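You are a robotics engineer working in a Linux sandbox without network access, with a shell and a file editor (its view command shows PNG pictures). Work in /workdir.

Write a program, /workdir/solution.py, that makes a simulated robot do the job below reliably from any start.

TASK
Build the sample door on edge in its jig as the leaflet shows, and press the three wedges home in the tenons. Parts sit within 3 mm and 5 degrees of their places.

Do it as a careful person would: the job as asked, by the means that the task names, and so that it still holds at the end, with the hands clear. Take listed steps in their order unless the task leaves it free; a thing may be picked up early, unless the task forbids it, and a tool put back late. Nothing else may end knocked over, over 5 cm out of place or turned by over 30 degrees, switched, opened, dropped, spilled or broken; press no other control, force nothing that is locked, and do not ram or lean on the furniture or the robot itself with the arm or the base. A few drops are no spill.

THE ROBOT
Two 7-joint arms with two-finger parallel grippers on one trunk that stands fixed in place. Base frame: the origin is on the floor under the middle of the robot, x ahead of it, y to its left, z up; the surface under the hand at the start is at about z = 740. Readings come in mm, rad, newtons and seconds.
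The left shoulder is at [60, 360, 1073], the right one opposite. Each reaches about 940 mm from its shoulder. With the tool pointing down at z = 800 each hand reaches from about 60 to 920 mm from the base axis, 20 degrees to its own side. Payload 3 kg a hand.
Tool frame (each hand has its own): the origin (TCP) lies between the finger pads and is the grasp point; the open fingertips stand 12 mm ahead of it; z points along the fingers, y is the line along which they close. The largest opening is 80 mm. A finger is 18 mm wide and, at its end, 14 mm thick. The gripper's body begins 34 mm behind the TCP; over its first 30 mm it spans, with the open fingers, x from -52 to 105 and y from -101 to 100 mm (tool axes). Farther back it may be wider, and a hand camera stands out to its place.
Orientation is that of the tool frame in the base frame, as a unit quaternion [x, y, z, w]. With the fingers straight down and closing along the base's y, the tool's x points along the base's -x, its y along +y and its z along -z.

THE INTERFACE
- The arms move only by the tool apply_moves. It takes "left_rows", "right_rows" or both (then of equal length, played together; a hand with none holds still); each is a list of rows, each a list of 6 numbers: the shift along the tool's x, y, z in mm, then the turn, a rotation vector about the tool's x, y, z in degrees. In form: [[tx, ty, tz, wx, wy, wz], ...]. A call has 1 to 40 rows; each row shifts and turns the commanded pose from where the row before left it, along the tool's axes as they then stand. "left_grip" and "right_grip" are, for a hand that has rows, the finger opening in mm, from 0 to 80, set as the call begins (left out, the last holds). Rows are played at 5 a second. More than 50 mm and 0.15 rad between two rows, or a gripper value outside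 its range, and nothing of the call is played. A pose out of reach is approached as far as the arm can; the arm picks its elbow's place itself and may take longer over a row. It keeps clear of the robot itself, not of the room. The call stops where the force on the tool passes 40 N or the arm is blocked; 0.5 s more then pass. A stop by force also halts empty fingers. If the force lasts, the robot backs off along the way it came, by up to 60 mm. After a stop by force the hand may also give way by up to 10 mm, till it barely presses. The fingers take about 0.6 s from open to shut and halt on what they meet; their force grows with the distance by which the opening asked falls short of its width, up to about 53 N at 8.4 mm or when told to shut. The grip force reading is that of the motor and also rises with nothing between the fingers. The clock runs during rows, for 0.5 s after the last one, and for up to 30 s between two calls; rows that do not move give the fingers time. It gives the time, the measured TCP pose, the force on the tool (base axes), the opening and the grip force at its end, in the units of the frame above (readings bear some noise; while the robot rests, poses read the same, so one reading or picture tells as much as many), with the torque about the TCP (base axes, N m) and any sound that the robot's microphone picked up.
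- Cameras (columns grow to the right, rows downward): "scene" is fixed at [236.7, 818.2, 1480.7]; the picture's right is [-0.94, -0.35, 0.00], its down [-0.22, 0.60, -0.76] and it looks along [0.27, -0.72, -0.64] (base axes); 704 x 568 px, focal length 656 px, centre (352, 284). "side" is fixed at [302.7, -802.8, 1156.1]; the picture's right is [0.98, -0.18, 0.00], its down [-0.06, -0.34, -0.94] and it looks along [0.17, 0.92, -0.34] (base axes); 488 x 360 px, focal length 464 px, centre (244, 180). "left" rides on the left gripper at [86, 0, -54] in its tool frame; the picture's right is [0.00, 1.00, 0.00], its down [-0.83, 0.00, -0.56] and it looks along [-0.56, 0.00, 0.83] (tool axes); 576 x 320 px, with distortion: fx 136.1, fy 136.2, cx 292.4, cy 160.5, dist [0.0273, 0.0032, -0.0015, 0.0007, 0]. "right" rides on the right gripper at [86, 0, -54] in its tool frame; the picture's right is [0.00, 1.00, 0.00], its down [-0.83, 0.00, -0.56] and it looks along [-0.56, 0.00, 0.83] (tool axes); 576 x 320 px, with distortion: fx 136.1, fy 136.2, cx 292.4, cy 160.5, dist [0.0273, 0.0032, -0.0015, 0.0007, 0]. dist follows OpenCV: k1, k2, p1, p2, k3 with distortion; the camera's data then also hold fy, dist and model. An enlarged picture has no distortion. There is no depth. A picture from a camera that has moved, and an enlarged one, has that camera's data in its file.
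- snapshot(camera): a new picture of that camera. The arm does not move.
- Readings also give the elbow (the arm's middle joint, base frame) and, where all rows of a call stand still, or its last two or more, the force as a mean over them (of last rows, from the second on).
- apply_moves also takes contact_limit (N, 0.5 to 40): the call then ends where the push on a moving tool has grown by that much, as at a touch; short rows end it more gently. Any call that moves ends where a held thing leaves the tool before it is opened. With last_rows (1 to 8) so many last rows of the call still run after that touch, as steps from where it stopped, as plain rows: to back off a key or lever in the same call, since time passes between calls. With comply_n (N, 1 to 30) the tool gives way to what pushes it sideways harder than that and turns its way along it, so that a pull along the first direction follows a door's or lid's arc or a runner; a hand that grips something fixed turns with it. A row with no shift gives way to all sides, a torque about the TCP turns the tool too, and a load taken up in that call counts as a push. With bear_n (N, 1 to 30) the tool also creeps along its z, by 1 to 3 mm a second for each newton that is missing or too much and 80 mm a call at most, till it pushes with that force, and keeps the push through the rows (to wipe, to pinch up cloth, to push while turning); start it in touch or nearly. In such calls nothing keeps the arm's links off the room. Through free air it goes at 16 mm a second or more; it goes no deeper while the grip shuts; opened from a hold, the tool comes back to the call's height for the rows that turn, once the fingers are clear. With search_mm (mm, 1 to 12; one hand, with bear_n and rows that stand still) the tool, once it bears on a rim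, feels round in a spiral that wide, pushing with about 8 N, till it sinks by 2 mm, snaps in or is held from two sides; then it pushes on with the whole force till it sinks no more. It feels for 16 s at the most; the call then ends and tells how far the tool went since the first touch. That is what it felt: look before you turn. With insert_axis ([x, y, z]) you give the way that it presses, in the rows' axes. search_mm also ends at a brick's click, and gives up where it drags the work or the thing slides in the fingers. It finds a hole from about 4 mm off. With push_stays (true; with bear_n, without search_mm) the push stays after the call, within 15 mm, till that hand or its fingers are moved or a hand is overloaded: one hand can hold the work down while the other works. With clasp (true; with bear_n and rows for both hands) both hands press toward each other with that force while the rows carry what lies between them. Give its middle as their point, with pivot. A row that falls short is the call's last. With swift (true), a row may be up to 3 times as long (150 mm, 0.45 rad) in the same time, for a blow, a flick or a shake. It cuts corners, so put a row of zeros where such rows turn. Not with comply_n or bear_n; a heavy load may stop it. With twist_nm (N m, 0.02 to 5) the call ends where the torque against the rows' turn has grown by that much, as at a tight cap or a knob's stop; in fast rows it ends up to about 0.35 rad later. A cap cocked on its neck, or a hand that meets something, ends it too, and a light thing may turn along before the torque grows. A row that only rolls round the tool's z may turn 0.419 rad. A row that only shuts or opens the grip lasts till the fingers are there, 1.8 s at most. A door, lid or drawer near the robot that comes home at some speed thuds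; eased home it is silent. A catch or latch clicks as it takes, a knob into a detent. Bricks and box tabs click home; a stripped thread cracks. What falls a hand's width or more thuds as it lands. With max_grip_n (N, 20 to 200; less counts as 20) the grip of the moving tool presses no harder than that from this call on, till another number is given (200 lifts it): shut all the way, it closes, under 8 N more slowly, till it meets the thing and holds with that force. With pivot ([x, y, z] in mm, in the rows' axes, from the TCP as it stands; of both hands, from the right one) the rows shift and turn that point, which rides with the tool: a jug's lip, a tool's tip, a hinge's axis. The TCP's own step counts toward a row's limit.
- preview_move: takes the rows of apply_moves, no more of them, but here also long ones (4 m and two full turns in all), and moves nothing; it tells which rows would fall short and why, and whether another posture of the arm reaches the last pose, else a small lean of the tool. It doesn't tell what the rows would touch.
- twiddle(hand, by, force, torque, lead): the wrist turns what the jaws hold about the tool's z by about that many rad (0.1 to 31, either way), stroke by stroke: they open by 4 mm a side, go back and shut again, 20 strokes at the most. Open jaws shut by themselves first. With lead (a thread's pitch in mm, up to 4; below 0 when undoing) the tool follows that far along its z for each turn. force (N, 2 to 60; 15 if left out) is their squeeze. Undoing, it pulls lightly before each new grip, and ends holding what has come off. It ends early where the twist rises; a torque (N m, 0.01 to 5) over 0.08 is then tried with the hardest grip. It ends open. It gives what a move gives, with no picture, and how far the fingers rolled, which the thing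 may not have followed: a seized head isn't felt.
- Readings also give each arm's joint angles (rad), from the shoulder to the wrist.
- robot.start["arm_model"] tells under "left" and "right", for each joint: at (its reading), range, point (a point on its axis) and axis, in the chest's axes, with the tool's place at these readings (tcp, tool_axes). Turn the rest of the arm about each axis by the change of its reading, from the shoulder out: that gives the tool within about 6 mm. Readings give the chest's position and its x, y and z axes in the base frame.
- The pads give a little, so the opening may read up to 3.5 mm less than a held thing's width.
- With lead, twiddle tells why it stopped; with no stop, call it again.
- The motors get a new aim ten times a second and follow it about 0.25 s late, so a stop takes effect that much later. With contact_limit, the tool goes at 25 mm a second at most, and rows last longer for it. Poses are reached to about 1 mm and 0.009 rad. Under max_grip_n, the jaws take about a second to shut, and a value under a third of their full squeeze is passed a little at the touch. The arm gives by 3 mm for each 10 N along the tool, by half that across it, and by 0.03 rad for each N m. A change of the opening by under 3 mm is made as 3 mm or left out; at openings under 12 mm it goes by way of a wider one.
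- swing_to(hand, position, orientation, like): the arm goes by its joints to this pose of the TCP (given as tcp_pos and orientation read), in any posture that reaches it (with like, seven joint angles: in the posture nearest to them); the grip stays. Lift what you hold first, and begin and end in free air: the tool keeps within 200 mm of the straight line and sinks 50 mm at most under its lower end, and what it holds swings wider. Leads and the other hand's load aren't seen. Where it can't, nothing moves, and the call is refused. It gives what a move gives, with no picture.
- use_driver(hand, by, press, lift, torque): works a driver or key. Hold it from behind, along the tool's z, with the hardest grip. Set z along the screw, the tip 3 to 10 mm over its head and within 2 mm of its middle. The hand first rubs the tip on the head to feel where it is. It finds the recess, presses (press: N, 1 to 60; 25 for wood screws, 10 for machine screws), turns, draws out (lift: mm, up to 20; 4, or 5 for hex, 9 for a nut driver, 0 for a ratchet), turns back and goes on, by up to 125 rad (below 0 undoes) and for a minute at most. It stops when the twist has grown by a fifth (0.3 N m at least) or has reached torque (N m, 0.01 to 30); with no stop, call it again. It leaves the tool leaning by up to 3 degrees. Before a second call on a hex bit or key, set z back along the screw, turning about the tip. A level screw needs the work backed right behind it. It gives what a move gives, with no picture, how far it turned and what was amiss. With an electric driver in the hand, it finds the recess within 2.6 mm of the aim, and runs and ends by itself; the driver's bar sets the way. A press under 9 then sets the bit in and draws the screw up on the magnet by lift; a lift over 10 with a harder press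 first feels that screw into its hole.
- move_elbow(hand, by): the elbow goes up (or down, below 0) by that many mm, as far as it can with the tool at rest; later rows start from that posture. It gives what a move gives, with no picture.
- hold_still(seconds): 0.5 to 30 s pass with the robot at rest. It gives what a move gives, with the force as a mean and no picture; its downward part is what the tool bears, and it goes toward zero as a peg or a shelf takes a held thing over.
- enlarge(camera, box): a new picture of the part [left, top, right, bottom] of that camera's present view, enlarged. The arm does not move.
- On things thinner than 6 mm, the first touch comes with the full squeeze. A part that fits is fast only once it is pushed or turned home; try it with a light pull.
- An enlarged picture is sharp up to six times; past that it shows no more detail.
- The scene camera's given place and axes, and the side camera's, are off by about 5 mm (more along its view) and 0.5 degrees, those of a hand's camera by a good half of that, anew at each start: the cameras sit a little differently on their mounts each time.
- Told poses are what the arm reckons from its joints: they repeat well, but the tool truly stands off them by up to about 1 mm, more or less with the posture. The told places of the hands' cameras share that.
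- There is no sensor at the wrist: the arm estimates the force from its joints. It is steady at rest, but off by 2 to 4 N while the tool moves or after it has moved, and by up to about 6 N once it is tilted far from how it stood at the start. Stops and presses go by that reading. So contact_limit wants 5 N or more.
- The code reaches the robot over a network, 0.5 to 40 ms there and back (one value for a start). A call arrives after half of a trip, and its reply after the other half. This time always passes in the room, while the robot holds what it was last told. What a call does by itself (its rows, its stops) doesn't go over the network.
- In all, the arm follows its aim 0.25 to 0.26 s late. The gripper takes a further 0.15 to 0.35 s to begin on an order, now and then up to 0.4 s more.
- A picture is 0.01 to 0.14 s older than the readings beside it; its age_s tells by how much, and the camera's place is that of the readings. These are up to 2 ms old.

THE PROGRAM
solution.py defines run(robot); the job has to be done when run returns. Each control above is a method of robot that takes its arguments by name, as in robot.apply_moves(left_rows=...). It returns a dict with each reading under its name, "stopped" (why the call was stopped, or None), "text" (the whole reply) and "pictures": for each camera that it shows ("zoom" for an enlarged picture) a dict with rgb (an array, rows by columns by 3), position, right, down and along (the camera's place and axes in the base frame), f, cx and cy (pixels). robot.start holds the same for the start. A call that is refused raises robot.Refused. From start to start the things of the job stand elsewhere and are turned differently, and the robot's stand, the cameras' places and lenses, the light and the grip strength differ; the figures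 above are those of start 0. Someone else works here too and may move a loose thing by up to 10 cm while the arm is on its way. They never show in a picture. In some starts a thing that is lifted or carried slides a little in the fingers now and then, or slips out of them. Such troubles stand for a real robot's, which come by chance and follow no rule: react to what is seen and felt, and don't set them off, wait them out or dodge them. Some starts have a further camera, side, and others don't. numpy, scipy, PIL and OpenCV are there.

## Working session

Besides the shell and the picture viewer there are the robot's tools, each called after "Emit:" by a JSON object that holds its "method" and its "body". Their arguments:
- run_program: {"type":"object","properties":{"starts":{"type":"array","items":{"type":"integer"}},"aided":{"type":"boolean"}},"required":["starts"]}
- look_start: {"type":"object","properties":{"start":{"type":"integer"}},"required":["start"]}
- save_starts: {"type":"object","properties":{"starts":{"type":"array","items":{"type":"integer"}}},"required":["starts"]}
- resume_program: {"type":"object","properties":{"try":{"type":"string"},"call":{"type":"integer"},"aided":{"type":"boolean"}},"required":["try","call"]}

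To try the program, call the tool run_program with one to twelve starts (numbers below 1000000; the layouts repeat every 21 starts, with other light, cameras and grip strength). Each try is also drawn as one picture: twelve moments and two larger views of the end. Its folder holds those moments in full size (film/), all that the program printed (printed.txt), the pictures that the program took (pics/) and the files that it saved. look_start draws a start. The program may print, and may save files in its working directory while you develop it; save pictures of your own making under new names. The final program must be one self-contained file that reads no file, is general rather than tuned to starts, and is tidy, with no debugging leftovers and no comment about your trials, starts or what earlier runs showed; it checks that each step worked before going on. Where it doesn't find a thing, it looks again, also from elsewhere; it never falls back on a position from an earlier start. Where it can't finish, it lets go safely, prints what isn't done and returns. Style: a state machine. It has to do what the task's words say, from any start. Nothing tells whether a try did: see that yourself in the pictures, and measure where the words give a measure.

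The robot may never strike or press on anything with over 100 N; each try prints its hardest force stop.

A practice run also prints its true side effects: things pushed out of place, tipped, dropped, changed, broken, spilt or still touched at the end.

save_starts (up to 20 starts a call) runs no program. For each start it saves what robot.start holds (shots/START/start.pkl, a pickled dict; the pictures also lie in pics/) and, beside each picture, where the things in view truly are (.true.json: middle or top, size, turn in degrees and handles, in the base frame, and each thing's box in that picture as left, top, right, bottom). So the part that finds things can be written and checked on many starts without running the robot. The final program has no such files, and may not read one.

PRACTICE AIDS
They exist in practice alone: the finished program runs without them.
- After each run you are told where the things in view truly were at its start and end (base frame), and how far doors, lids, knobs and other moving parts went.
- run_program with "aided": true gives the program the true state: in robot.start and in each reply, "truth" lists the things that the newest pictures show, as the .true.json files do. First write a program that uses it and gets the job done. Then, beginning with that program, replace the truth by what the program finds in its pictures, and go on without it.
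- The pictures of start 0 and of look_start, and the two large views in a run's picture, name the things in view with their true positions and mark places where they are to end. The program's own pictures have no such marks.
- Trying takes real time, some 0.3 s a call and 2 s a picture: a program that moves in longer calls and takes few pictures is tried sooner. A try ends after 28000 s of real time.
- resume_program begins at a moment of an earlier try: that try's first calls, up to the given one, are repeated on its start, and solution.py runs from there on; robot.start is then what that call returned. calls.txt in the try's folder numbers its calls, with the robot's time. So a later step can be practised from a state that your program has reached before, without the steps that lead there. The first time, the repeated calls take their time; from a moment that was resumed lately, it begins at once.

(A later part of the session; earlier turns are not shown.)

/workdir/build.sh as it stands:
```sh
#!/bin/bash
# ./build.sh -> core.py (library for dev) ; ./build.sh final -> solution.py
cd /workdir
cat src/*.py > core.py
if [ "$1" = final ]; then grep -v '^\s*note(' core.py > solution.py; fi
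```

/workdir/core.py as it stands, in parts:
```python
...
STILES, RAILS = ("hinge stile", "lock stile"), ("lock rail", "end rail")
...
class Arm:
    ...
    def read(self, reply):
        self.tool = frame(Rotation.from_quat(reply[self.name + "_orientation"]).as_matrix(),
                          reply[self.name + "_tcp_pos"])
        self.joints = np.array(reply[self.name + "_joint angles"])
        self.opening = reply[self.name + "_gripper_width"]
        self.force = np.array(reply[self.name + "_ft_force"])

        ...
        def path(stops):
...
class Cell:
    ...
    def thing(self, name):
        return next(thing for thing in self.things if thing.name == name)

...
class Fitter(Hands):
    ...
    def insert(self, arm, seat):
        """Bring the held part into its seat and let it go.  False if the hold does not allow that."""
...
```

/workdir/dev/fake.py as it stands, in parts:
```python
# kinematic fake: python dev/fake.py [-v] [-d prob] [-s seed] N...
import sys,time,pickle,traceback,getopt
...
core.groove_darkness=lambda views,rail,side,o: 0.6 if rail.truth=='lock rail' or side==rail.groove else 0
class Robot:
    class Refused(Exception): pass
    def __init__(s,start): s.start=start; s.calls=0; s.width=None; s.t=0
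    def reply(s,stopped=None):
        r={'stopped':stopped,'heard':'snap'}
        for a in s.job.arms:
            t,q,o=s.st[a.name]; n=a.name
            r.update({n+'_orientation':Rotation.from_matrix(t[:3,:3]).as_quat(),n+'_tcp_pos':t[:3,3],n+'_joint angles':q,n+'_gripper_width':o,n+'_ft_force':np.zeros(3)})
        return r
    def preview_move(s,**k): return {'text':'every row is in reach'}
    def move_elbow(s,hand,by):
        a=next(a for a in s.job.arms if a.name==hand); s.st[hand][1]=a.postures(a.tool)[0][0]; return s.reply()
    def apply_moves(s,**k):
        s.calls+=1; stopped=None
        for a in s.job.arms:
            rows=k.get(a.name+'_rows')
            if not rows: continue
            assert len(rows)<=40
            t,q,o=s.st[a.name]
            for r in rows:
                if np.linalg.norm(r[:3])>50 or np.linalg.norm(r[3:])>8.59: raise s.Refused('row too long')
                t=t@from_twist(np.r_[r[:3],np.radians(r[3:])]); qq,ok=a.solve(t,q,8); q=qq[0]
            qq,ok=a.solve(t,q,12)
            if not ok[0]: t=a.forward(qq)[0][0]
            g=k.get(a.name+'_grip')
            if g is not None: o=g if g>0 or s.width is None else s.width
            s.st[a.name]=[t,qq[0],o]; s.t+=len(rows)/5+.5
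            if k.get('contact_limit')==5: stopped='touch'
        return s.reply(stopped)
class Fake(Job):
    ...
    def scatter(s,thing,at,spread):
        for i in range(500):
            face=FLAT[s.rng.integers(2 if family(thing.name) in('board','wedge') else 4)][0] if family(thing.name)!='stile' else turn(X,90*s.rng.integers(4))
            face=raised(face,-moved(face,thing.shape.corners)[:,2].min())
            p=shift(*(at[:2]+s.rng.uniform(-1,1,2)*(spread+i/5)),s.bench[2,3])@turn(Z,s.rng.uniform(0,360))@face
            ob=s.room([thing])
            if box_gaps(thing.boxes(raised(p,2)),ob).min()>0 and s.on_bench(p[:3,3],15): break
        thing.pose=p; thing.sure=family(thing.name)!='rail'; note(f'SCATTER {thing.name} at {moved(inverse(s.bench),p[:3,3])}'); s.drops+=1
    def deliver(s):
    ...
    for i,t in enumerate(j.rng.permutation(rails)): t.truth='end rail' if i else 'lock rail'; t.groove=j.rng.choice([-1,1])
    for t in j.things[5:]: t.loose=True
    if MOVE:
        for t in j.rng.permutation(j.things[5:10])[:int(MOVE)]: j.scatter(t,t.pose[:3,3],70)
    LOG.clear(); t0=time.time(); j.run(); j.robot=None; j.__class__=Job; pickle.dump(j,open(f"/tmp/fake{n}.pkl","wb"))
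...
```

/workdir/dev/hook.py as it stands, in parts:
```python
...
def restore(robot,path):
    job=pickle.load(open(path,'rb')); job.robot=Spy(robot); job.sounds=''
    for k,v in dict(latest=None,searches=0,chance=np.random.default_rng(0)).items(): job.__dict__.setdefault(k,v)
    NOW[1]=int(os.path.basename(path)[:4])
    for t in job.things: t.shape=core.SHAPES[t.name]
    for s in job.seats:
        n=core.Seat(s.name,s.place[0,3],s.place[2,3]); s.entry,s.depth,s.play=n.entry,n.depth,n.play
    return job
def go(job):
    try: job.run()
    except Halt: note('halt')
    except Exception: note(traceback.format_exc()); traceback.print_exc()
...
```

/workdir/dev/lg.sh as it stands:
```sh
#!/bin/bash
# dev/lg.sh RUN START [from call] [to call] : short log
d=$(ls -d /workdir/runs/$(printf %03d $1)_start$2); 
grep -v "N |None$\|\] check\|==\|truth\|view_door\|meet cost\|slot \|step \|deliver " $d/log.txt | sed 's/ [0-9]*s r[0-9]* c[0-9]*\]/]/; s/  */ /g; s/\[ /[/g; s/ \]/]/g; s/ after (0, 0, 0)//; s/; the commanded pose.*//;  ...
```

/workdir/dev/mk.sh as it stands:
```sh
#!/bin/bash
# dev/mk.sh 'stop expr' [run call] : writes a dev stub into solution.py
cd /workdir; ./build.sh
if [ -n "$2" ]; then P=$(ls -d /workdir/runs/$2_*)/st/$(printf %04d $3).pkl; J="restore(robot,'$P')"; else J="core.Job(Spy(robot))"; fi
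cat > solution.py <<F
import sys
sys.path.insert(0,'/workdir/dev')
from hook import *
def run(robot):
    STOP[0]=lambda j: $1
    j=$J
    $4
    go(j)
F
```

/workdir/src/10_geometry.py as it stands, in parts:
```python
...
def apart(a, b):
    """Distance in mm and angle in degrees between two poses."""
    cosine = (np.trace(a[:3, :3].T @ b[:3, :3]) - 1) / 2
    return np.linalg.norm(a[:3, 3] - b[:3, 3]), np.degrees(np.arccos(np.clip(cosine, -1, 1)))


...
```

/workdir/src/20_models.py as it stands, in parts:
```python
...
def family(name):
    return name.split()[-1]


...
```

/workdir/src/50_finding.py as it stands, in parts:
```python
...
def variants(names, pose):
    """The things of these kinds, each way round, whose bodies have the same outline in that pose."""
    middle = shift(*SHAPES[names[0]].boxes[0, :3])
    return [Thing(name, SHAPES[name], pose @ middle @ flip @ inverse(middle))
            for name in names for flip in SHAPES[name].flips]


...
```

```bash
cd /workdir && python - <<'E'
s=open('dev/fake.py').read()
s=s.replace("class Robot:","core.stile_evidence=lambda views,st,o: np.array([10.0*(v.name==st.truth and apart(v.pose,st.pose)[1]<1) for v in variants(STILES,st.pose)])\nclass Robot:")
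s=s.replace("thing.sure=family(thing.name)!='rail';","thing.sure=thing.shape.colour!='wood' or family(thing.name)=='stile' and abs(p[2,2])>.9;")
s=s.replace("    for t in j.things[5:]: t.loose=True","    for t in j.things[5:]:\n        t.loose=True; t.sure=family(t.name)!='rail'\n        if t.name in STILES: t.truth=t.name")
open('dev/fake.py','w').write(s)
E
./build.sh
cat > solution.py <<'F'
import sys
sys.path.insert(0,'/workdir/dev')
from hook import *
def run(robot):
    go(restore(robot,'/workdir/runs/035_start32/st/0169.pkl'))
F
ls runs/035_start32/st | head -30; dev/lg.sh 035 32 100 200 | cut -c1-220 | head -50
(OMP_NUM_THREADS=1 timeout 500 python dev/fake.py -d 0.1 -s 1 0 11 > /tmp/f1.txt 2>&1 &) 
```

```text
0000.pkl
0057.pkl
0057fetch.pkl
0073.pkl
0075.pkl
0077.pkl
0116.pkl
0116fetch.pkl
0132.pkl
0138.pkl
0138fetch.pkl
0151.pkl
0157.pkl
0157fetch.pkl
0167.pkl
0169.pkl
0207.pkl
0207make_room.pkl
0207recover.pkl
0207search.pkl
0316.pkl
0316make_room.pkl
0316slide.pkl
0326.pkl
0326fetch.pkl
0326make_room.pkl
0340.pkl
0346.pkl
0346fetch.pkl
0362.pklls: cannot access '/workdir/runs/029_start32': No such file or directory
grep: /log.txt: No such file or directory
```

```bash
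cd /workdir && cat dev/lg.sh; dev/lg.sh 35 32 50 330 | cut -c1-200 | head -60
```

```text
#!/bin/bash
# dev/lg.sh RUN START [from call] [to call] : short log
d=$(ls -d /workdir/runs/$(printf %03d $1)_start$2); 
grep -v "N |None$\|\] check\|==\|truth\|view_door\|meet cost\|slot \|step \|deliver " $d/log.txt | sed 's/ [0-9]*s r[0-9]* c[0-9]*\]/]/; s/  */ /g; s/\[ /[/g; s/ \]/]/g; s/ after (0, 0, 0)//; s/; the commanded pose.*//; s/#ov\//#/; s/stops so far: [0-9]*, the hardest at [0-9]* N//' | awk -v a=${3:-0} -v b=${4:-99999} '{n=substr($1,2)+0; if(n>=a&&n<=b)print}' | cut -c1-220
[57] found hinge stile 0.83 [572.96 68.54 758.45] [-0. -0.01 1.]
[57] found lock stile 0.80 [424.05 41.27 758.53] [-0. -0.01 1.]
[57] found end rail 0.72 [665.77 449.89 751.34] [-0.02 1. 0.]
[57] found lock rail 0.79 [304.12 169.39 751.35] [-0. -1. 0.]
[57] found lock rail 0.79 [290.46 413.1 751.02] [0.01 -1. 0.]
[57] missing []
[57] fetch lock stile at [424.05 41.27 758.53] left cost 0.0 grasp [0. 0. 7.] z [0.01 -0. -1.] width 22.0 opening 48.0
[66] confirm lock stile q 0.88 moved [0.7 0.4] #001
[73] grip lock stile q 0.79 opening 22.1 change [-0.16 0.52 -0.37 0.11 0.1 -0.14] #002
[75] > apply_moves stopped in row 4 (left hand): the held thing left the tool
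[75] TROUBLE the lock stile has left the fingers
[116] leaflet 0.90 moved [4.6 0.3]
[116] found hinge stile 0.85 [573.04 68.49 758.35] [-0. -0.01 1.]
[116] found lock stile 0.80 [398.5 40.74 758.5] [-0. -0. 1.]
[116] found end rail 0.74 [665.65 449.93 751.4] [-0.01 1. 0.]
[116] found lock rail 0.79 [304.05 169.44 751.35] [-0. -1. 0.]
[116] found lock rail 0.76 [290.44 413.12 751.03] [0.01 -1. -0.]
[116] missing []
[116] fetch lock stile at [398.5 40.74 758.5] left cost 0.0 grasp [0. 0. 3.5] z [0. -0. -1.] width 22.0 opening 48.0
[125] confirm lock stile q 0.90 moved [1. 0.5] #003
[132] grip lock stile q 0.80 opening 22.1 change [-0.11 0.56 -0.35 0.11 0.01 0.26] #004
[136] > apply_moves stopped in row 4 (left hand): the force on the tool changed by as much as was asked
[138] fetch lock rail at [290.44 413.12 751.03] left cost 2.8 grasp [0. -9.09 -40.25] z [-0.14 -0.48 -0.87] width 36.0 opening 62.0
[144] confirm lock rail q 0.88 moved [2.2 0.5] #005
[151] grip lock rail q 0.82 opening 35.6 change [-0.39 0.24 0.1 -0.02 0.13 0.06] #006
[155] > apply_moves stopped in row 4 (left hand): the force on the tool changed by as much as was asked
[157] fetch hinge stile at [573.04 68.49 758.35] left cost 2.3 grasp [0. 1.98 18.29] z [0.22 -0.01 -0.98] width 25.6 opening 51.6
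[163] confirm hinge stile q 0.84 moved [0.9 0.4] #007
[167] > apply_moves stopped in row 3 (left hand): the held thing left the tool
[167] TROUBLE the hinge stile has left the fingers
[207] leaflet 0.90 moved [3.8 0.4]
[207] found lock stile 0.66 [606.81 63.89 751.29] [-0. 1. 0.03]
[207] found hinge stile 0.60 [364.69 40.74 758.4] [-0. -0. 1.]
[207] found end rail 0.73 [665.68 449.88 751.35] [-0.01 1. 0.]
[207] found lock rail 0.77 [303.98 169.66 751.3] [-0. -1. 0.]
[207] found lock rail 0.75 [289.49 -50.16 751.51] [-0.01 -1. -0.]
[207] missing []
[207] TROUBLE the lock stile cannot be grasped
[252] leaflet 0.90 moved [4. 0.4]
[316] found lock stile 0.70 [606.58 64.07 751.5] [-0. 1. 0.01]
[316] found hinge stile 0.59 [364.66 40.61 758.35] [-0. -0. 1.]
[316] found end rail 0.72 [665.72 449.77 751.38] [-0.01 1. 0.]
[316] found lock rail 0.77 [303.95 169.55 751.14] [0. -1. 0.]
[316] found lock rail 0.75 [289.47 -50.28 751.32] [-0.01 -1. -0.]
[316] missing []
[316] drag lock stile by [-30. -55. 0.] 0 deg left cost 0.0 then 5.770288596332563
[321] confirm lock stile q 0.62 moved [1.5 0.6] #008
[323] > apply_moves stopped in row 7 (left hand): the force on the tool changed by as much as was asked
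[326] fetch lock stile at [576.58 9.07 751.5] right cost 5.8 grasp [-148. 7. 0.] z [0.01 -0. -1.] width 36.0 opening 62.0
```

Emit:
{"method": "resume_program", "body": {"try": "035_start32", "call": 169}}

```text
start 32: the program ran to its end; ended at 1204 s after 726 calls; force stops 1, the hardest at 40 N; side effects: none; picture: runs/036_start32/film.png
truly, at the start (base frame, mm): hinge stile middle [573.0, 69.0, 758.0], turned -93.0 degrees; lock stile middle [424.0, 41.0, 758.0], turned 94.0 degrees; end rail middle [665.0, 449.0, 751.0], turned 160.0 degrees; lock rail middle [291.0, 412.0, 751.0], turned 164.0 degrees; end rail middle [305.0, 169.0, 751.0], turned -5.0 degrees; red door board middle [351.0, -230.0, 767.0], turned -90.0 degrees; red door board middle [483.0, -230.0, 767.0], turned -90.0 degrees; white door board middle [439.0, -230.0, 767.0], turned -90.0 degrees; white door board middle [571.0, -230.0, 767.0], turned -90.0 degrees; red door board middle [395.0, -230.0, 767.0], turned -90.0 degrees; red door board middle [527.0, -230.0, 767.0], turned -90.0 degrees; tenon wedge middle [418.0, 475.0, 763.0], turned -90.0 degrees; tenon wedge middle [466.0, 475.0, 763.0], turned -90.0 degrees; tenon wedge middle [514.0, 475.0, 763.0], turned -90.0 degrees; leaflet middle [721.0, 124.0, 873.0], turned -90.0 degrees
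truly, at the end (base frame, mm): hinge stile middle [506.0, 70.0, 766.0], turned -90.0 degrees; lock stile middle [506.0, 69.0, 922.0], turned 90.0 degrees; end rail middle [506.0, -63.0, 853.0], turned 90.0 degrees; lock rail middle [506.0, 69.0, 853.0], turned -90.0 degrees; end rail middle [506.0, 201.0, 853.0], turned -90.0 degrees; red door board middle [507.0, 3.0, 887.0], turned -90.0 degrees; red door board middle [506.0, 136.0, 800.0], turned -90.0 degrees; white door board middle [506.0, 135.0, 843.0], turned -90.0 degrees; white door board middle [507.0, 3.0, 843.0], turned -90.0 degrees; red door board middle [506.0, 135.0, 887.0], turned -90.0 degrees; red door board middle [506.0, 3.0, 800.0], turned -90.0 degrees; tenon wedge middle [507.0, -63.0, 943.0], turned -89.0 degrees; tenon wedge middle [506.0, 69.0, 943.0], turned -90.0 degrees; tenon wedge middle [506.0, 201.0, 943.0], turned -90.0 degrees; mitred side middle [471.0, -483.0, 751.0], turned 0.0 degrees; mitred side middle [471.0, -547.0, 751.0], turned 180.0 degrees
Trouble in state fetch: the lock stile is not where it was
Trouble in state deliver: the rail's side cannot be made out
The door is built and wedged.
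```

```bash
cd /workdir && dev/lg.sh 36 32 | cut -c1-200 | head -90; cat /tmp/f1.txt
```

```text
[208] leaflet 0.91 moved [3.4 0.3]
[208] found lock stile 0.65 [606.71 63.92 751.38] [0. -1. 0.03]
[208] found lock stile 0.79 [364.7 40.48 758.33] [0. 0. 1.]
[208] found end rail 0.74 [665.71 449.9 751.38] [-0.01 1. 0.]
[208] found lock rail 0.77 [303.95 169.54 751.15] [-0. -1. 0.]
[208] found lock rail 0.74 [289.49 -50.41 751.37] [-0.01 -1. -0.]
[208] missing []
[208] drag lock stile by [-24. -55. 0.] 0 deg left cost 0.0 then 5.967275717167068
[217] confirm lock stile q 0.63 moved [1.5 1.4] #001
[219] > apply_moves stopped in row 7 (left hand): the force on the tool changed by as much as was asked
[220] > apply_moves stopped in row 2 (left hand): the force on the tool passed its limit at 40 N (the readings are from after the stop)
[222] fetch lock stile at [582.71 8.92 751.38] right cost 6.0 grasp [148. -10.5 0.] z [0.03 -0. -1.] width 36.0 opening 62.0
[229] confirm lock stile q 0.01 moved [2.3 2.1] #002
[229] TROUBLE the lock stile is not where it was
[272] leaflet 0.92 moved [3.1 0.3]
[335] found lock stile 0.76 [606.62 63.77 751.29] [-0. -1. -0.02]
[335] found lock stile 0.81 [364.76 40.58 758.43] [0. 0. 1.]
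[335] found end rail 0.74 [665.76 449.85 751.37] [-0.02 1. 0.]
[335] found lock rail 0.77 [304.01 169.49 751.29] [0. -1. 0.]
[335] found lock rail 0.75 [289.6 -50.28 751.43] [-0.01 -1. -0.]
[335] missing []
[335] drag lock stile by [-24. -55. 0.] 0 deg left cost 0.0 then 6.066057416280259
[340] confirm lock stile q 0.73 moved [1.5 0.8] #003
[342] > apply_moves stopped in row 7 (left hand): the force on the tool changed by as much as was asked
[345] fetch lock stile at [582.62 8.77 751.29] right cost 6.1 grasp [-148. -10.5 0.] z [0.02 -0. -1.] width 36.0 opening 62.0
[353] confirm lock stile q 0.89 moved [2.4 0.9] #004
[359] grip lock stile q 0.82 opening 35.6 change [-0.11 -0.97 -0.55 -0.21 0.18 -0.05] #005
[375] stile scores [206.38 419.93 386.32 239.72]
[383] pass_on q 0.84 moved [2.8 0.7] #006
[393] grip hinge stile q 0.77 opening 22.1 change [0.15 0.58 -0.07 0.2 -0.09 0.17] #007
[399] grip hinge stile q 0.81 opening 22.1 change [0.12 -0.01 0.02 -0. 0.05 0.] #008
[399] line_up hinge stile 0.0 left error [0.47 0.53 -1.15 0.01 -0.08 -0.02] #009
[400] entered 0 None at [-0.04 0.36 0.31 -0.11 -0.09 0.11] force [1.7 -2.3 -0.2]
[401] > apply_moves stopped in row 4 (left hand): the force on the tool changed by as much as was asked
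[401] lowered drop 0.0 at [0.37 0.53 0.09 0.14 0.01 -0.11] force [0. 0.5 0.4]
[408] seen hinge stile 0.0 q 0.79 colour 1.00 126 off [0.23 0.09 0.15 -0.17 -0.11 0.15]
[408] fetch end rail at [665.76 449.85 751.37] left cost 0.9 grasp [0. 7. -10.] z [0.01 -0. -1.] width 36.0 opening 62.0
[414] confirm end rail q 0.82 moved [2.5 0.9] #011
[420] grip end rail q 0.80 opening 35.3 change [-0.17 0.73 -0.1 -0.01 0.04 0.11] #012
[423] no way for right
[427] groove side 1 q 0.80 n 29 dark [0.69 0.73 0.9] #013
[429] no way for right
[429] no way for right
[429] no way for right
[431] no way for right
[431] no way for right
[431] no way for right
[431] no way for right
[431] no way for right
[431] no way for right
[431] no way for right
[431] no way for right
[431] no way for right
[431] no way for right
[431] no way for right
[431] no way for right
[433] no way for right
[433] no way for right
[433] no way for right
[437] > move_elbow right hand out of reach, approached as far as the arm can: row 1 |None
[442] groove side -1 q 0.30 n 29 dark [-0.11 -0.08 0.02] #014
[442] TROUBLE the rail's side cannot be made out
[444] grip end rail q 0.77 opening 35.0 change [-4.48 -0.02 1.44 -0.99 -0.25 0.19] #015
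[451] groove side 1 q 0.81 n 29 dark [0.75 0.8 0.83] #016
[456] groove side -1 q 0.60 n 28 dark [0.04 0.07 0.09] #017
[468] pass_on q 0.85 moved [3.7 0.6] #018
[477] grip end rail q 0.84 opening 9.0 change [0.3 -0.09 -0.16 0.14 2.09 -0.15] #019
[483] grip end rail q 0.80 opening 9.0 change [-0.01 0.02 0. -0.02 0.04 -0.01] #020
[483] line_up end rail -132.0 right error [-0.21 0.28 -0.08 -0.02 0.02 -0.07] #021
[484] entered 0 None at [-0.44 0.51 0.07 -0.08 0.29 0.03] force [-0.6 -1.1 -1.4]
[485] > apply_moves stopped in row 4 (right hand): the force on the tool changed by as much as was asked
[485] lowered drop 0.0 at [-0.84 -0.85 -1.53 0.16 0.37 -0.2] force [0.5 -2.3 -0.7]
[493] seen end rail -132.0 q 0.80 colour 1.00 82 off [0.11 0.51 0.96 0.1 0.14 0.06]
[493] fetch lock rail at [304.01 169.49 751.29] right cost 0.9 grasp [0. -7. -80.] z [-0. -0. -1.] width 22.0 opening 48.0
[498] confirm lock rail q 0.88 moved [1.8 0.1] #023
[504] grip lock rail q 0.88 opening 21.3 change [0.03 -0.18 0.08 0.01 0.11 0.16] #024
[510] groove side 1 q 0.48 n 36 dark [-0.02 0.02 0.06] #025
[519] groove side -1 q 0.58 n 36 dark [0.91 0.97 1.03] #026
[526] pass_on q 0.81 moved [1.8 0.2] #027
[534] grip end rail q 0.88 opening 9.0 change [0.31 0.62 -0.35 0.07 0.03 0.14] #028
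[541] grip end rail q 0.83 opening 9.0 change [0.15 0.01 -0.14 -0.03 0.01 0.03] #029
[541] line_up end rail 132.0 left error [0.13 0.77 -0.07 0.04 -0.06 -0.05] #030
[542] entered 0 None at [-0.65 -0.43 -0.01 -0.28 0.25 -0.28] force [-0.9 0.1 0.2]
[543] lowered drop 0.0 at [-0.06 1.45 -0.79 -0.12 0.01 -0.21] force [-2.4 2.7 16.]
[550] seen end rail 132.0 q 0.70 colour 1.00 84 off [0.13 0.26 0.78 -0.02 0.04 0.14]
[550] fetch lock rail at [289.6 -50.28 751.43] left cost 0.9 grasp [0. -7. -80.] z [-0.01 -0. -1.] width 22.0 opening 48.0
[555] confirm lock rail q 0.80 moved [2.1 0.7] #032
[561] grip lock rail q 0.83 opening 21.3 change [0.03 0.33 -0.03 0. 0.07 -0.29] #033
[566] groove side 1 q 0.87 n 36 dark [0.72 0.74 0.78] #034
[571] groove side -1 q 0.81 n 36 dark [0.52 0.54 0.56] #035
0 FAIL wedge calls 461 cpu 136 drops 5 {'slide': 2, 'put_aside': 7, 'search': 13, 'recover': 13} passes 5 worst 2.3 ['slipped', 'the wedge cannot be grasped']
11 FAIL lock stile calls 272 cpu 354 drops 1 {'slide': 1, 'put_aside': 7, 'search': 3, 'recover': 7} passes 4 worst 8.0 ['slipped', 'the left hand does not get to its next place']
```

```bash
cd /workdir; (OMP_NUM_THREADS=1 timeout 900 python dev/fake.py -v -d 0.1 -s 1 11 0 > /tmp/f1.txt 2>&1 &); dev/mk.sh False; cat solution.py
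```

```text
import sys
sys.path.insert(0,'/workdir/dev')
from hook import *
def run(robot):
    STOP[0]=lambda j: False
    j=core.Job(Spy(robot))
    
    go(j)
```

Emit:
{"method": "run_program", "body": {"starts": [37,38,39,40]}}

```text
start 37: the program ran to its end; ended at 915 s after 649 calls; force stops 0; side effects: none; picture: runs/037_start37/film.png
truly, at the start (base frame, mm): hinge stile middle [397.0, -21.0, 758.0], turned 85.0 degrees; lock stile middle [308.0, -10.0, 758.0], turned -80.0 degrees; end rail middle [404.0, 241.0, 774.0], turned 56.0 degrees; lock rail middle [597.0, 155.0, 751.0], turned 172.0 degrees; end rail middle [664.0, 370.0, 751.0], turned 175.0 degrees; red door board middle [351.0, -280.0, 767.0], turned -90.0 degrees; red door board middle [483.0, -280.0, 767.0], turned -90.0 degrees; white door board middle [439.0, -280.0, 767.0], turned -90.0 degrees; white door board middle [571.0, -280.0, 767.0], turned -90.0 degrees; red door board middle [395.0, -280.0, 767.0], turned -90.0 degrees; red door board middle [527.0, -280.0, 767.0], turned -90.0 degrees; tenon wedge middle [418.0, 425.0, 763.0], turned -90.0 degrees; tenon wedge middle [466.0, 425.0, 763.0], turned -90.0 degrees; tenon wedge middle [514.0, 425.0, 763.0], turned -90.0 degrees; leaflet middle [746.0, 13.0, 873.0], turned -90.0 degrees
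truly, at the end (base frame, mm): hinge stile middle [506.0, 20.0, 766.0], turned 90.0 degrees; lock stile middle [506.0, 19.0, 922.0], turned -90.0 degrees; end rail middle [506.0, 152.0, 853.0], turned -90.0 degrees; lock rail middle [506.0, 19.0, 853.0], turned 90.0 degrees; end rail middle [506.0, -113.0, 853.0], turned 89.0 degrees; red door board middle [506.0, -47.0, 887.0], turned -90.0 degrees; red door board middle [506.0, 86.0, 800.0], turned -90.0 degrees; white door board middle [506.0, 85.0, 843.0], turned -90.0 degrees; white door board middle [506.0, -47.0, 843.0], turned -90.0 degrees; red door board middle [506.0, 86.0, 887.0], turned -90.0 degrees; red door board middle [506.0, -47.0, 800.0], turned -90.0 degrees; tenon wedge middle [506.0, -113.0, 943.0], turned -90.0 degrees; tenon wedge middle [506.0, 19.0, 943.0], turned 90.0 degrees; tenon wedge middle [506.0, 152.0, 943.0], turned 90.0 degrees; mitred side middle [471.0, -533.0, 751.0], turned 0.0 degrees; mitred side middle [471.0, -597.0, 751.0], turned -180.0 degrees
Trouble in state fetch: the lock rail is not where it was
The door is built and wedged.

start 38: the program ran to its end; ended at 1164 s after 926 calls; force stops 0; side effects: none; picture: runs/037_start38/film.png
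truly, at the start (base frame, mm): hinge stile middle [676.0, 49.0, 758.0], turned 84.0 degrees; lock stile middle [394.0, -169.0, 758.0], turned 80.0 degrees; end rail middle [562.0, 528.0, 751.0], turned 95.0 degrees; lock rail middle [450.0, 176.0, 751.0], turned 88.0 degrees; end rail middle [446.0, 276.0, 751.0], turned 90.0 degrees; red door board middle [451.0, -230.0, 767.0], turned -90.0 degrees; red door board middle [583.0, -230.0, 767.0], turned -90.0 degrees; white door board middle [539.0, -230.0, 767.0], turned -90.0 degrees; white door board middle [671.0, -230.0, 767.0], turned -90.0 degrees; red door board middle [495.0, -230.0, 767.0], turned -90.0 degrees; red door board middle [627.0, -230.0, 767.0], turned -90.0 degrees; tenon wedge middle [518.0, 475.0, 763.0], turned -90.0 degrees; tenon wedge middle [566.0, 475.0, 763.0], turned -90.0 degrees; tenon wedge middle [615.0, 475.0, 763.0], turned -90.0 degrees; mitred side middle [571.0, -483.0, 751.0], turned 0.0 degrees; leaflet middle [826.0, 63.0, 873.0], turned -92.0 degrees
truly, at the end (base frame, mm): hinge stile middle [606.0, 70.0, 766.0], turned 90.0 degrees; lock stile middle [606.0, 70.0, 922.0], turned 90.0 degrees; end rail middle [606.0, 202.0, 853.0], turned -90.0 degrees; lock rail middle [606.0, 70.0, 853.0], turned 90.0 degrees; end rail middle [606.0, -62.0, 853.0], turned 90.0 degrees; red door board middle [606.0, 136.0, 887.0], turned -90.0 degrees; red door board middle [606.0, 4.0, 887.0], turned -90.0 degrees; white door board middle [606.0, 136.0, 843.0], turned -90.0 degrees; white door board middle [606.0, 4.0, 843.0], turned -90.0 degrees; red door board middle [606.0, 136.0, 800.0], turned -90.0 degrees; red door board middle [606.0, 4.0, 800.0], turned -90.0 degrees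; tenon wedge middle [606.0, -62.0, 943.0], turned 90.0 degrees; tenon wedge middle [606.0, 70.0, 943.0], turned 90.0 degrees; tenon wedge middle [606.0, 202.0, 943.0], turned 90.0 degrees
Trouble in state deliver: the rail's side cannot be made out
Trouble in state deliver: the end rail has left the fingers
Trouble in state deliver: the end rail has left the fingers
Trouble in state fetch: the red board has left the fingers
Trouble in state fetch: the red board is not where it was
Trouble in state fetch: the red board has left the fingers
The door is built and wedged.

start 39: the program ran to its end; ended at 826 s after 610 calls; force stops 0; side effects: none; picture: runs/037_start39/film.png
truly, at the start (base frame, mm): hinge stile middle [423.0, -144.0, 758.0], turned -85.0 degrees; lock stile middle [341.0, -80.0, 758.0], turned -90.0 degrees; end rail middle [626.0, 260.0, 751.0], turned 5.0 degrees; lock rail middle [389.0, 76.0, 751.0], turned 48.0 degrees; end rail middle [413.0, 379.0, 751.0], turned -81.0 degrees; red door board middle [351.0, -380.0, 767.0], turned -90.0 degrees; red door board middle [483.0, -380.0, 767.0], turned -90.0 degrees; white door board middle [439.0, -380.0, 767.0], turned -90.0 degrees; white door board middle [571.0, -380.0, 767.0], turned -90.0 degrees; red door board middle [395.0, -380.0, 767.0], turned -90.0 degrees; red door board middle [527.0, -380.0, 767.0], turned -90.0 degrees; tenon wedge middle [418.0, 325.0, 763.0], turned -90.0 degrees; tenon wedge middle [466.0, 325.0, 763.0], turned -90.0 degrees; tenon wedge middle [514.0, 325.0, 763.0], turned -90.0 degrees; leaflet middle [740.0, -80.0, 873.0], turned -90.0 degrees; mitred side middle [471.0, -633.0, 751.0], turned 0.0 degrees
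truly, at the end (base frame, mm): hinge stile middle [506.0, -80.0, 766.0], turned -90.0 degrees; lock stile middle [506.0, -80.0, 922.0], turned -90.0 degrees; end rail middle [506.0, -212.0, 853.0], turned 90.0 degrees; lock rail middle [506.0, -80.0, 853.0], turned 90.0 degrees; end rail middle [506.0, 52.0, 853.0], turned -90.0 degrees; red door board middle [506.0, -147.0, 887.0], turned -90.0 degrees; red door board middle [506.0, -146.0, 800.0], turned -90.0 degrees; white door board middle [506.0, -14.0, 843.0], turned -90.0 degrees; white door board middle [506.0, -147.0, 843.0], turned 90.0 degrees; red door board middle [507.0, -15.0, 887.0], turned -90.0 degrees; red door board middle [506.0, -14.0, 800.0], turned 90.0 degrees; tenon wedge middle [506.0, -80.0, 943.0], turned -90.0 degrees; tenon wedge middle [506.0, -212.0, 943.0], turned -90.0 degrees; tenon wedge middle [506.0, 52.0, 943.0], turned -90.0 degrees
Trouble in state fetch: the fingers met something beside the lock rail
The door is built and wedged.

start 40: the program ran to its end; ended at 1668 s after 1808 calls; force stops 2, the hardest at 49 N; side effects: sample door leaflet is still touched; picture: runs/037_start40/film.png
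truly, at the start (base frame, mm): hinge stile middle [572.0, 132.0, 758.0], turned -100.0 degrees; lock stile middle [456.0, -8.0, 758.0], turned -95.0 degrees; end rail middle [740.0, -7.0, 758.0], turned 147.0 degrees; lock rail middle [743.0, 112.0, 818.0], turned -179.0 degrees; end rail middle [819.0, 432.0, 751.0], turned -120.0 degrees; red door board middle [501.0, -230.0, 767.0], turned -90.0 degrees; red door board middle [633.0, -230.0, 767.0], turned -90.0 degrees; white door board middle [589.0, -230.0, 767.0], turned -90.0 degrees; white door board middle [721.0, -230.0, 767.0], turned -90.0 degrees; red door board middle [545.0, -230.0, 767.0], turned -90.0 degrees; red door board middle [677.0, -230.0, 767.0], turned -90.0 degrees; tenon wedge middle [568.0, 475.0, 763.0], turned -90.0 degrees; tenon wedge middle [616.0, 475.0, 763.0], turned -90.0 degrees; tenon wedge middle [664.0, 475.0, 763.0], turned -90.0 degrees; leaflet middle [872.0, 68.0, 873.0], turned -97.0 degrees
truly, at the end (base frame, mm): hinge stile middle [656.0, 70.0, 766.0], turned -90.0 degrees; lock stile middle [791.0, -319.0, 758.0], turned -150.0 degrees; end rail middle [656.0, 202.0, 853.0], turned -90.0 degrees; lock rail middle [349.0, 32.0, 693.0], turned 0.0 degrees; end rail middle [656.0, -62.0, 853.0], turned 90.0 degrees; red door board middle [501.0, -230.0, 767.0], turned -90.0 degrees; red door board middle [633.0, -230.0, 767.0], turned -90.0 degrees; white door board middle [589.0, -230.0, 767.0], turned -90.0 degrees; white door board middle [721.0, -230.0, 767.0], turned -90.0 degrees; red door board middle [545.0, -230.0, 767.0], turned -90.0 degrees; red door board middle [677.0, -230.0, 767.0], turned -90.0 degrees; tenon wedge middle [568.0, 475.0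, 763.0], turned -90.0 degrees; tenon wedge middle [616.0, 475.0, 763.0], turned -90.0 degrees; tenon wedge middle [664.0, 475.0, 763.0], turned -90.0 degrees
Trouble in state fetch: the end rail is not where it was
Trouble in state fetch: the end rail is not where it was
Trouble in state fetch: the end rail is not where it was
Trouble in state fetch: the lock rail is not where it was
Trouble in state choose: no lock rail is found
Trouble in state fetch: the lock rail is not where it was
Trouble in state choose: no lock rail is found
Trouble in state choose: no lock rail is found
Trouble in state choose: no lock rail is found
Trouble in state choose: no lock rail is found
Trouble in state choose: no lock rail is found
Trouble in state choose: no lock rail is found
Trouble in state choose: no lock rail is found
Trouble in state choose: no lock rail is found
Trouble in state choose: no lock rail is found
Trouble in state choose: no lock rail is found
Not done: lock rail, red board, red board, white board, white board, red board, red board, lock stile, wedge, wedge, wedge
```

View /workdir/runs/037_start40/film.png

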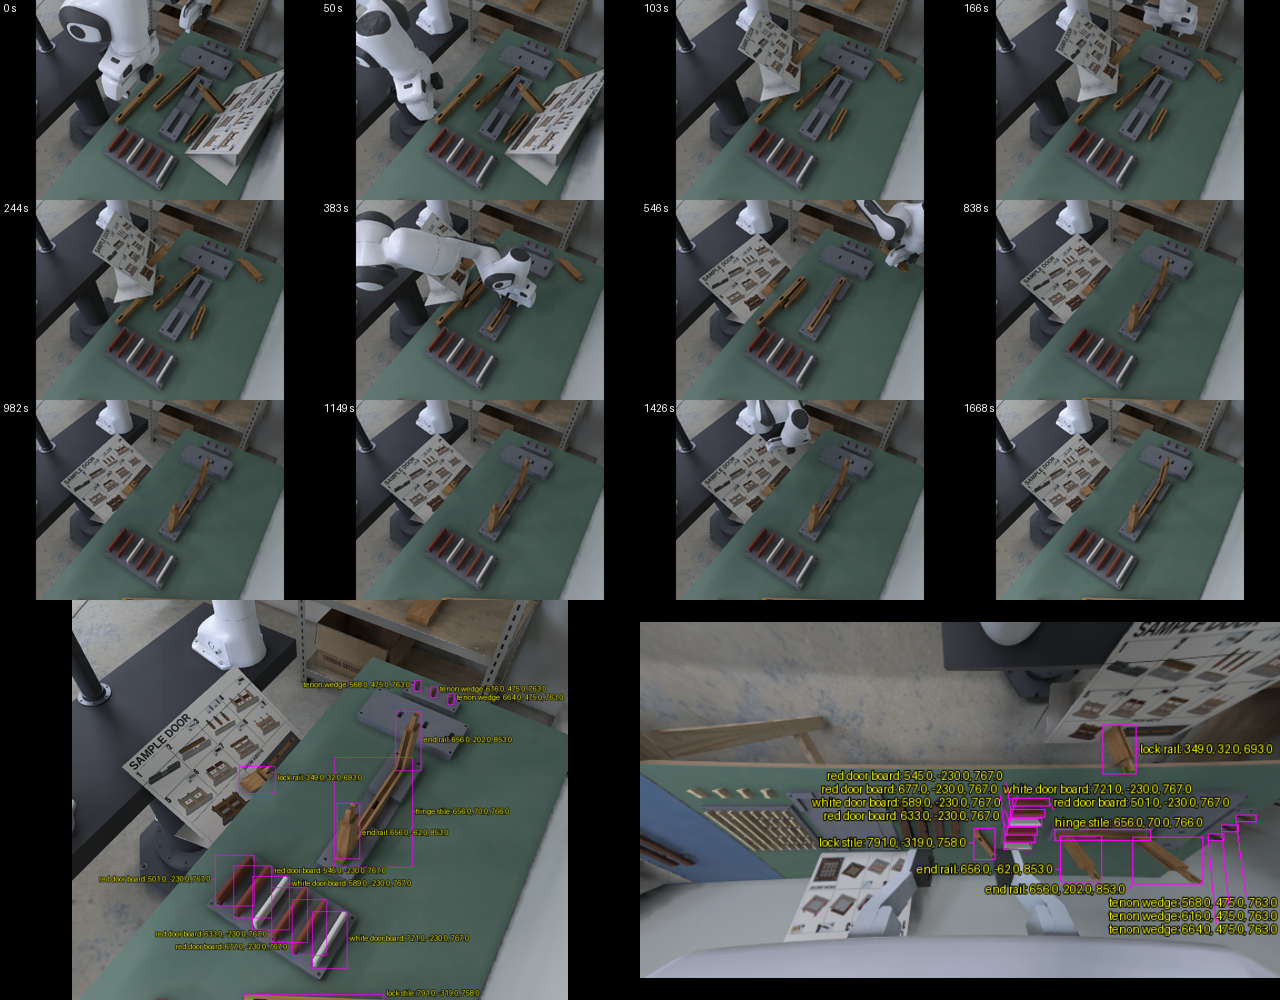

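```bash
cd /workdir; dev/lg.sh 37 40 0 900 | grep -v "no way" | cut -c1-190 | head -130
```

```text
[14] bench 0.71 [655. 70. 740.] leaflet 0.93 [781. 74. 740.]
[54] found hinge stile 0.81 [572.15 132.22 757.34] [-0. -0. 1.]
[54] found lock stile 0.79 [455.52 -7.21 757.49] [0. 0. 1.]
[54] found end rail 0.72 [819.79 432.98 750.39] [-0.02 1. 0.]
[54] found end rail 0.72 [740.63 -6.2 757.44] [1. 0. -0.]
[54] found lock rail 0.71 [742.7 112.09 818.22] [0.86 -0.06 0.5]
[54] missing []
[54] fetch lock rail at [742.7 112.09 818.22] left cost 0.0 grasp [6.06 0. -6.5] z [-0.01 -0.06 -1.] width 22.0 opening 48.0
[61] confirm lock rail q 0.81 moved [1.3 0.3] #001
[67] grip lock rail q 0.77 opening 21.4 change [-0.02 0.23 0.05 0.16 -0.08 0.1] #002
[72] > apply_moves the left forearm leant on something, up to 12 N stopped in row 2 (left hand): the force on the tool passed its limit at 49 N (the readings are from after the stop)
[73] > apply_moves stopped in row 3 (left hand): the force on the tool changed by as much as was asked
[75] drag end rail by [-15.03 30.07 0.] 18 deg left cost 0.0 then 1.7960293804740461
[79] confirm end rail q 0.81 moved [1.4 0.4] #003
[81] > apply_moves stopped in row 7 (left hand): the force on the tool changed by as much as was asked
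[84] fetch end rail at [725.61 23.88 757.44] right cost 2.1 grasp [11.25 2.39 -80.] z [0.2 0.04 -0.98] width 12.6 opening 38.6
[92] confirm end rail q 0.08 moved [0.5 0.3] #004
[92] TROUBLE the end rail is not where it was
[135] leaflet 0.48 moved [233.5 6.5]
[135] found hinge stile 0.82 [573.53 131.97 757.37] [-0. 0. 1.]
[135] found hinge stile 0.17 [336.73 386.75 762.51] [0.07 0.56 -0.83]
[135] found end rail 0.75 [819.97 433.15 750.58] [-0.02 1. -0.]
[135] found end rail 0.73 [736.76 13.25 757.35] [1. -0.01 -0.]
[135] found lock rail 0.67 [438.13 206.97 849.68] [-0.64 -0.18 0.75]
[135] missing ['lock stile']
[199] found hinge stile 0.83 [573.54 132.03 757.31] [-0. -0. 1.]
[199] found None 0.00 None None
[199] found lock rail 0.73 [820. 433.11 750.62] [0.01 -1. -0.]
[199] found end rail 0.75 [736.62 13.3 757.47] [1. -0. 0.]
[199] found lock rail 0.51 [437.85 206.7 849.42] [-0.64 -0.18 0.75]
[199] missing ['lock stile']
[199] drag end rail by [-10.03 12.28 0.] 12 deg left cost 0.0 then 1.529728609864045
[203] confirm end rail q 0.78 moved [1.3 0.2] #005
[205] > apply_moves stopped in row 7 (left hand): the force on the tool changed by as much as was asked
[208] fetch end rail at [726.59 25.58 757.47] left cost 1.5 grasp [10.14 0. -82.72] z [0.06 -0.25 -0.97] width 9.0 opening 35.0
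[213] confirm end rail q 0.18 moved [2.3 1.5] #006
[213] TROUBLE the end rail is not where it was
[253] leaflet 0.52 moved [267.9 1.6]
[321] found hinge stile 0.84 [573.51 132.04 757.33] [0. -0. 1.]
[321] found None 0.00 None None
[321] found end rail 0.73 [819.92 433.02 750.59] [-0.01 1. -0.]
[321] found end rail 0.76 [733.46 19.22 757.57] [1. 0. 0.]
[321] found lock rail 0.49 [427.77 190.04 841.77] [0.65 0.16 0.74]
[321] missing ['lock stile']
[321] fetch end rail at [733.46 19.22 757.57] right cost 3.1 grasp [11.25 2.39 -80.] z [0.2 0.03 -0.98] width 12.6 opening 38.6
[329] confirm end rail q 0.77 moved [1.1 0.4] #007
[335] grip end rail q 0.77 opening 8.2 change [-0.11 0.76 -2.12 0.71 0.48 0.33] #008
[339] > apply_moves stopped in row 2 (right hand): the force on the tool passed its limit at 45 N (the readings are from after the stop)
[341] fetch hinge stile at [573.51 132.04 757.33] right cost 1.0 grasp [20. 0. 7.] z [-0. 0. -1.] width 22.0 opening 36.0
[347] confirm hinge stile q 0.87 moved [1.4 0.3] #009
[354] grip hinge stile q 0.79 opening 21.8 change [-0.27 1.23 0.01 0.39 0.14 -0.21] #010
[360] grip hinge stile q 0.81 opening 21.8 change [-0.08 0.02 0.03 0.01 0.04 -0.01] #011
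[360] line_up hinge stile 0.0 right error [1.27 1.06 -1.04 -0.05 -0.11 0.03] #012
[361] entered 0 None at [-0.05 -0.59 0.3 -0.12 -0.06 0.16] force [0.4 -3. 0.3]
[362] lowered drop 0.0 at [-0.63 -0.73 0.07 0.28 0.1 0.] force [-1.4 -4.2 10.1]
[370] seen hinge stile 0.0 q 0.86 colour 1.00 127 off [0.4 0.1 0.2 -0.34 -0.02 0.12]
[370] fetch end rail at [495.33 44.31 789.57] left cost 0.0 grasp [3.5 0. -10.] z [-0. 0. -1.] width 22.0 opening 48.0
[377] confirm end rail q 0.14 moved [1. 0.7] #014
[377] TROUBLE the end rail is not where it was
[417] leaflet 0.48 moved [189.3 5.8]
[417] found lock stile 0.72 [470.73 -17.23 757.38] [0. 0. 1.]
[417] found end rail 0.75 [820.11 433.09 750.23] [-0.02 1. 0.]
[417] found lock rail 0.74 [510.75 46.25 757.49] [1. 0. 0.]
[417] found lock rail 0.53 [406.28 144.04 833.55] [-0.61 -0.14 0.78]
[417] missing []
[417] fetch lock rail at [406.28 144.04 833.55] right cost 0.3 grasp [-9.09 0. -4.75] z [0.39 0.06 -0.92] width 22.0 opening 48.0
[422] confirm lock rail q 0.13 moved [5.4 2.] #015
[422] TROUBLE the lock rail is not where it was
[464] leaflet 0.51 moved [191. 23.2]
[530] found lock stile 0.76 [471.04 -17.49 757.19] [-0. 0. 1.]
[530] found end rail 0.72 [819.99 433.05 750.57] [-0.01 1. -0.]
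[530] found end rail 0.75 [510.79 46.18 757.3] [1. 0. 0.]
[530] found None 0.00 None None
[530] missing ['lock rail']
[530] fetch end rail at [819.99 433.05 750.57] left cost 1.8 grasp [0. 10.5 -35.] z [0.01 0.01 -1.] width 36.0 opening 62.0
[535] confirm end rail q 0.87 moved [1.2 0.6] #016
[541] grip end rail q 0.86 opening 35.1 change [0.07 0.08 -0.14 0.02 -0.04 -0.03] #017
[546] groove side 1 q 0.82 n 28 dark [0.6 0.63 0.67] #018
[551] groove side -1 q 0.49 n 28 dark [-0.05 -0.01 0.07] #019
[558] pass_on q 0.85 moved [1. 0.2] #020
[567] grip end rail q 0.80 opening 9.0 change [0.56 1.11 0.16 0.13 -2.01 0.27] #021
[573] grip end rail q 0.84 opening 9.0 change [0.01 -0.01 -0.01 -0.04 0.04 -0.02] #022
[573] line_up end rail -132.0 right error [0.29 0.19 0.69 -0. 0.03 0.05] #023
[574] entered 0 None at [-0.19 1.08 -0.38 -0.02 0.31 -0.02] force [-0.9 -1. 0.9]
[575] lowered drop 0.0 at [0.39 -1.34 -1.79 0.09 0.07 0.18] force [-3.6 -3.6 14.1]
[583] seen end rail -132.0 q 0.80 colour 1.00 82 off [0.15 0.14 0.97 0.22 0.18 -0.02]
[583] fetch lock stile at [471.04 -17.49 757.19] right cost 0.5 grasp [45. 0. 3.5] z [0. -0. -1.] width 22.0 opening 48.0
[590] confirm lock stile q 0.90 moved [1.1 0.2] #025
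[597] grip lock stile q 0.82 opening 21.8 change [-0.12 0.75 -0.02 0.24 0. -0.23] #026
[602] > apply_moves stopped in row 4 (right hand): the force on the tool changed by as much as was asked
[604] fetch end rail at [510.79 46.18 757.3] right cost 0.0 grasp [3.5 0. -10.] z [-0. -0. -1.] width 22.0 opening 48.0
[610] confirm end rail q 0.85 moved [1.2 0.3] #027
[616] grip end rail q 0.75 opening 21.8 change [0.03 1.18 -0.07 0.19 0.14 0.05] #028
[621] groove side 1 q 0.74 n 15 dark [0.45 0.6 0.99] #029
[630] groove side -1 q 0.50 n 36 dark [0.06 0.08 0.1] #030
[638] pass_on q 0.81 moved [1.8 0.1] #031
[647] grip end rail q 0.84 opening 9.0 change [-0.09 -0.12 -0.06 -0.2 0.13 0.05] #032
[653] grip end rail q 0.84 opening 9.0 change [0.07 -0. -0.08 -0.03 0.03 0.02] #033
[653] line_up end rail 132.0 left error [0.08 0.24 0.25 0.03 0.01 0.08] #034
[654] entered 0 None at [0.05 -0.04 -0.82 -0.21 0.18 -0.03] force [-2.4 -1.2 -1.2]
[655] lowered drop 0.0 at [0.03 1.66 -1.46 -0.03 -0.07 -0.45] force [-2. -0.3 10.2]
[663] seen end rail 132.0 q 0.74 colour 1.00 83 off [0.14 0.47 0.71 -0.21 0.04 0.2]
[663] TROUBLE no lock rail is found
[703] leaflet 0.50 moved [219.3 6.3]
[703] found lock stile 0.72 [791.21 -319.6 757.93] [0. -0. 1.]
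[703] found end rail 0.12 [627.72 -361.24 828.98] [0.66 -0.33 -0.68]
[703] missing ['lock rail']
[768] found lock stile 0.83 [791.25 -319.77 757.74] [-0. 0. 1.]
[768] found lock rail 0.42 [371.81 556.34 824.12] [0.08 0.75 0.65]
[768] missing []
[768] fetch lock rail at [371.81 556.34 824.12] left cost 1.1 grasp [0. 6.06 -53.5] z [0.09 -0.18 -0.98] width 36.0 opening 62.0
[774] confirm lock rail q 0.02 moved [1.7 0.1] #036
[774] TROUBLE the lock rail is not where it was
[816] leaflet 0.52 moved [244.5 16.4]
[877] found lock stile 0.82 [791.76 -319.92 757.46] [0. -0. 1.]
[877] found None 0.00 None None
[877] missing ['lock rail']
[877] TROUBLE no lock rail is found
```

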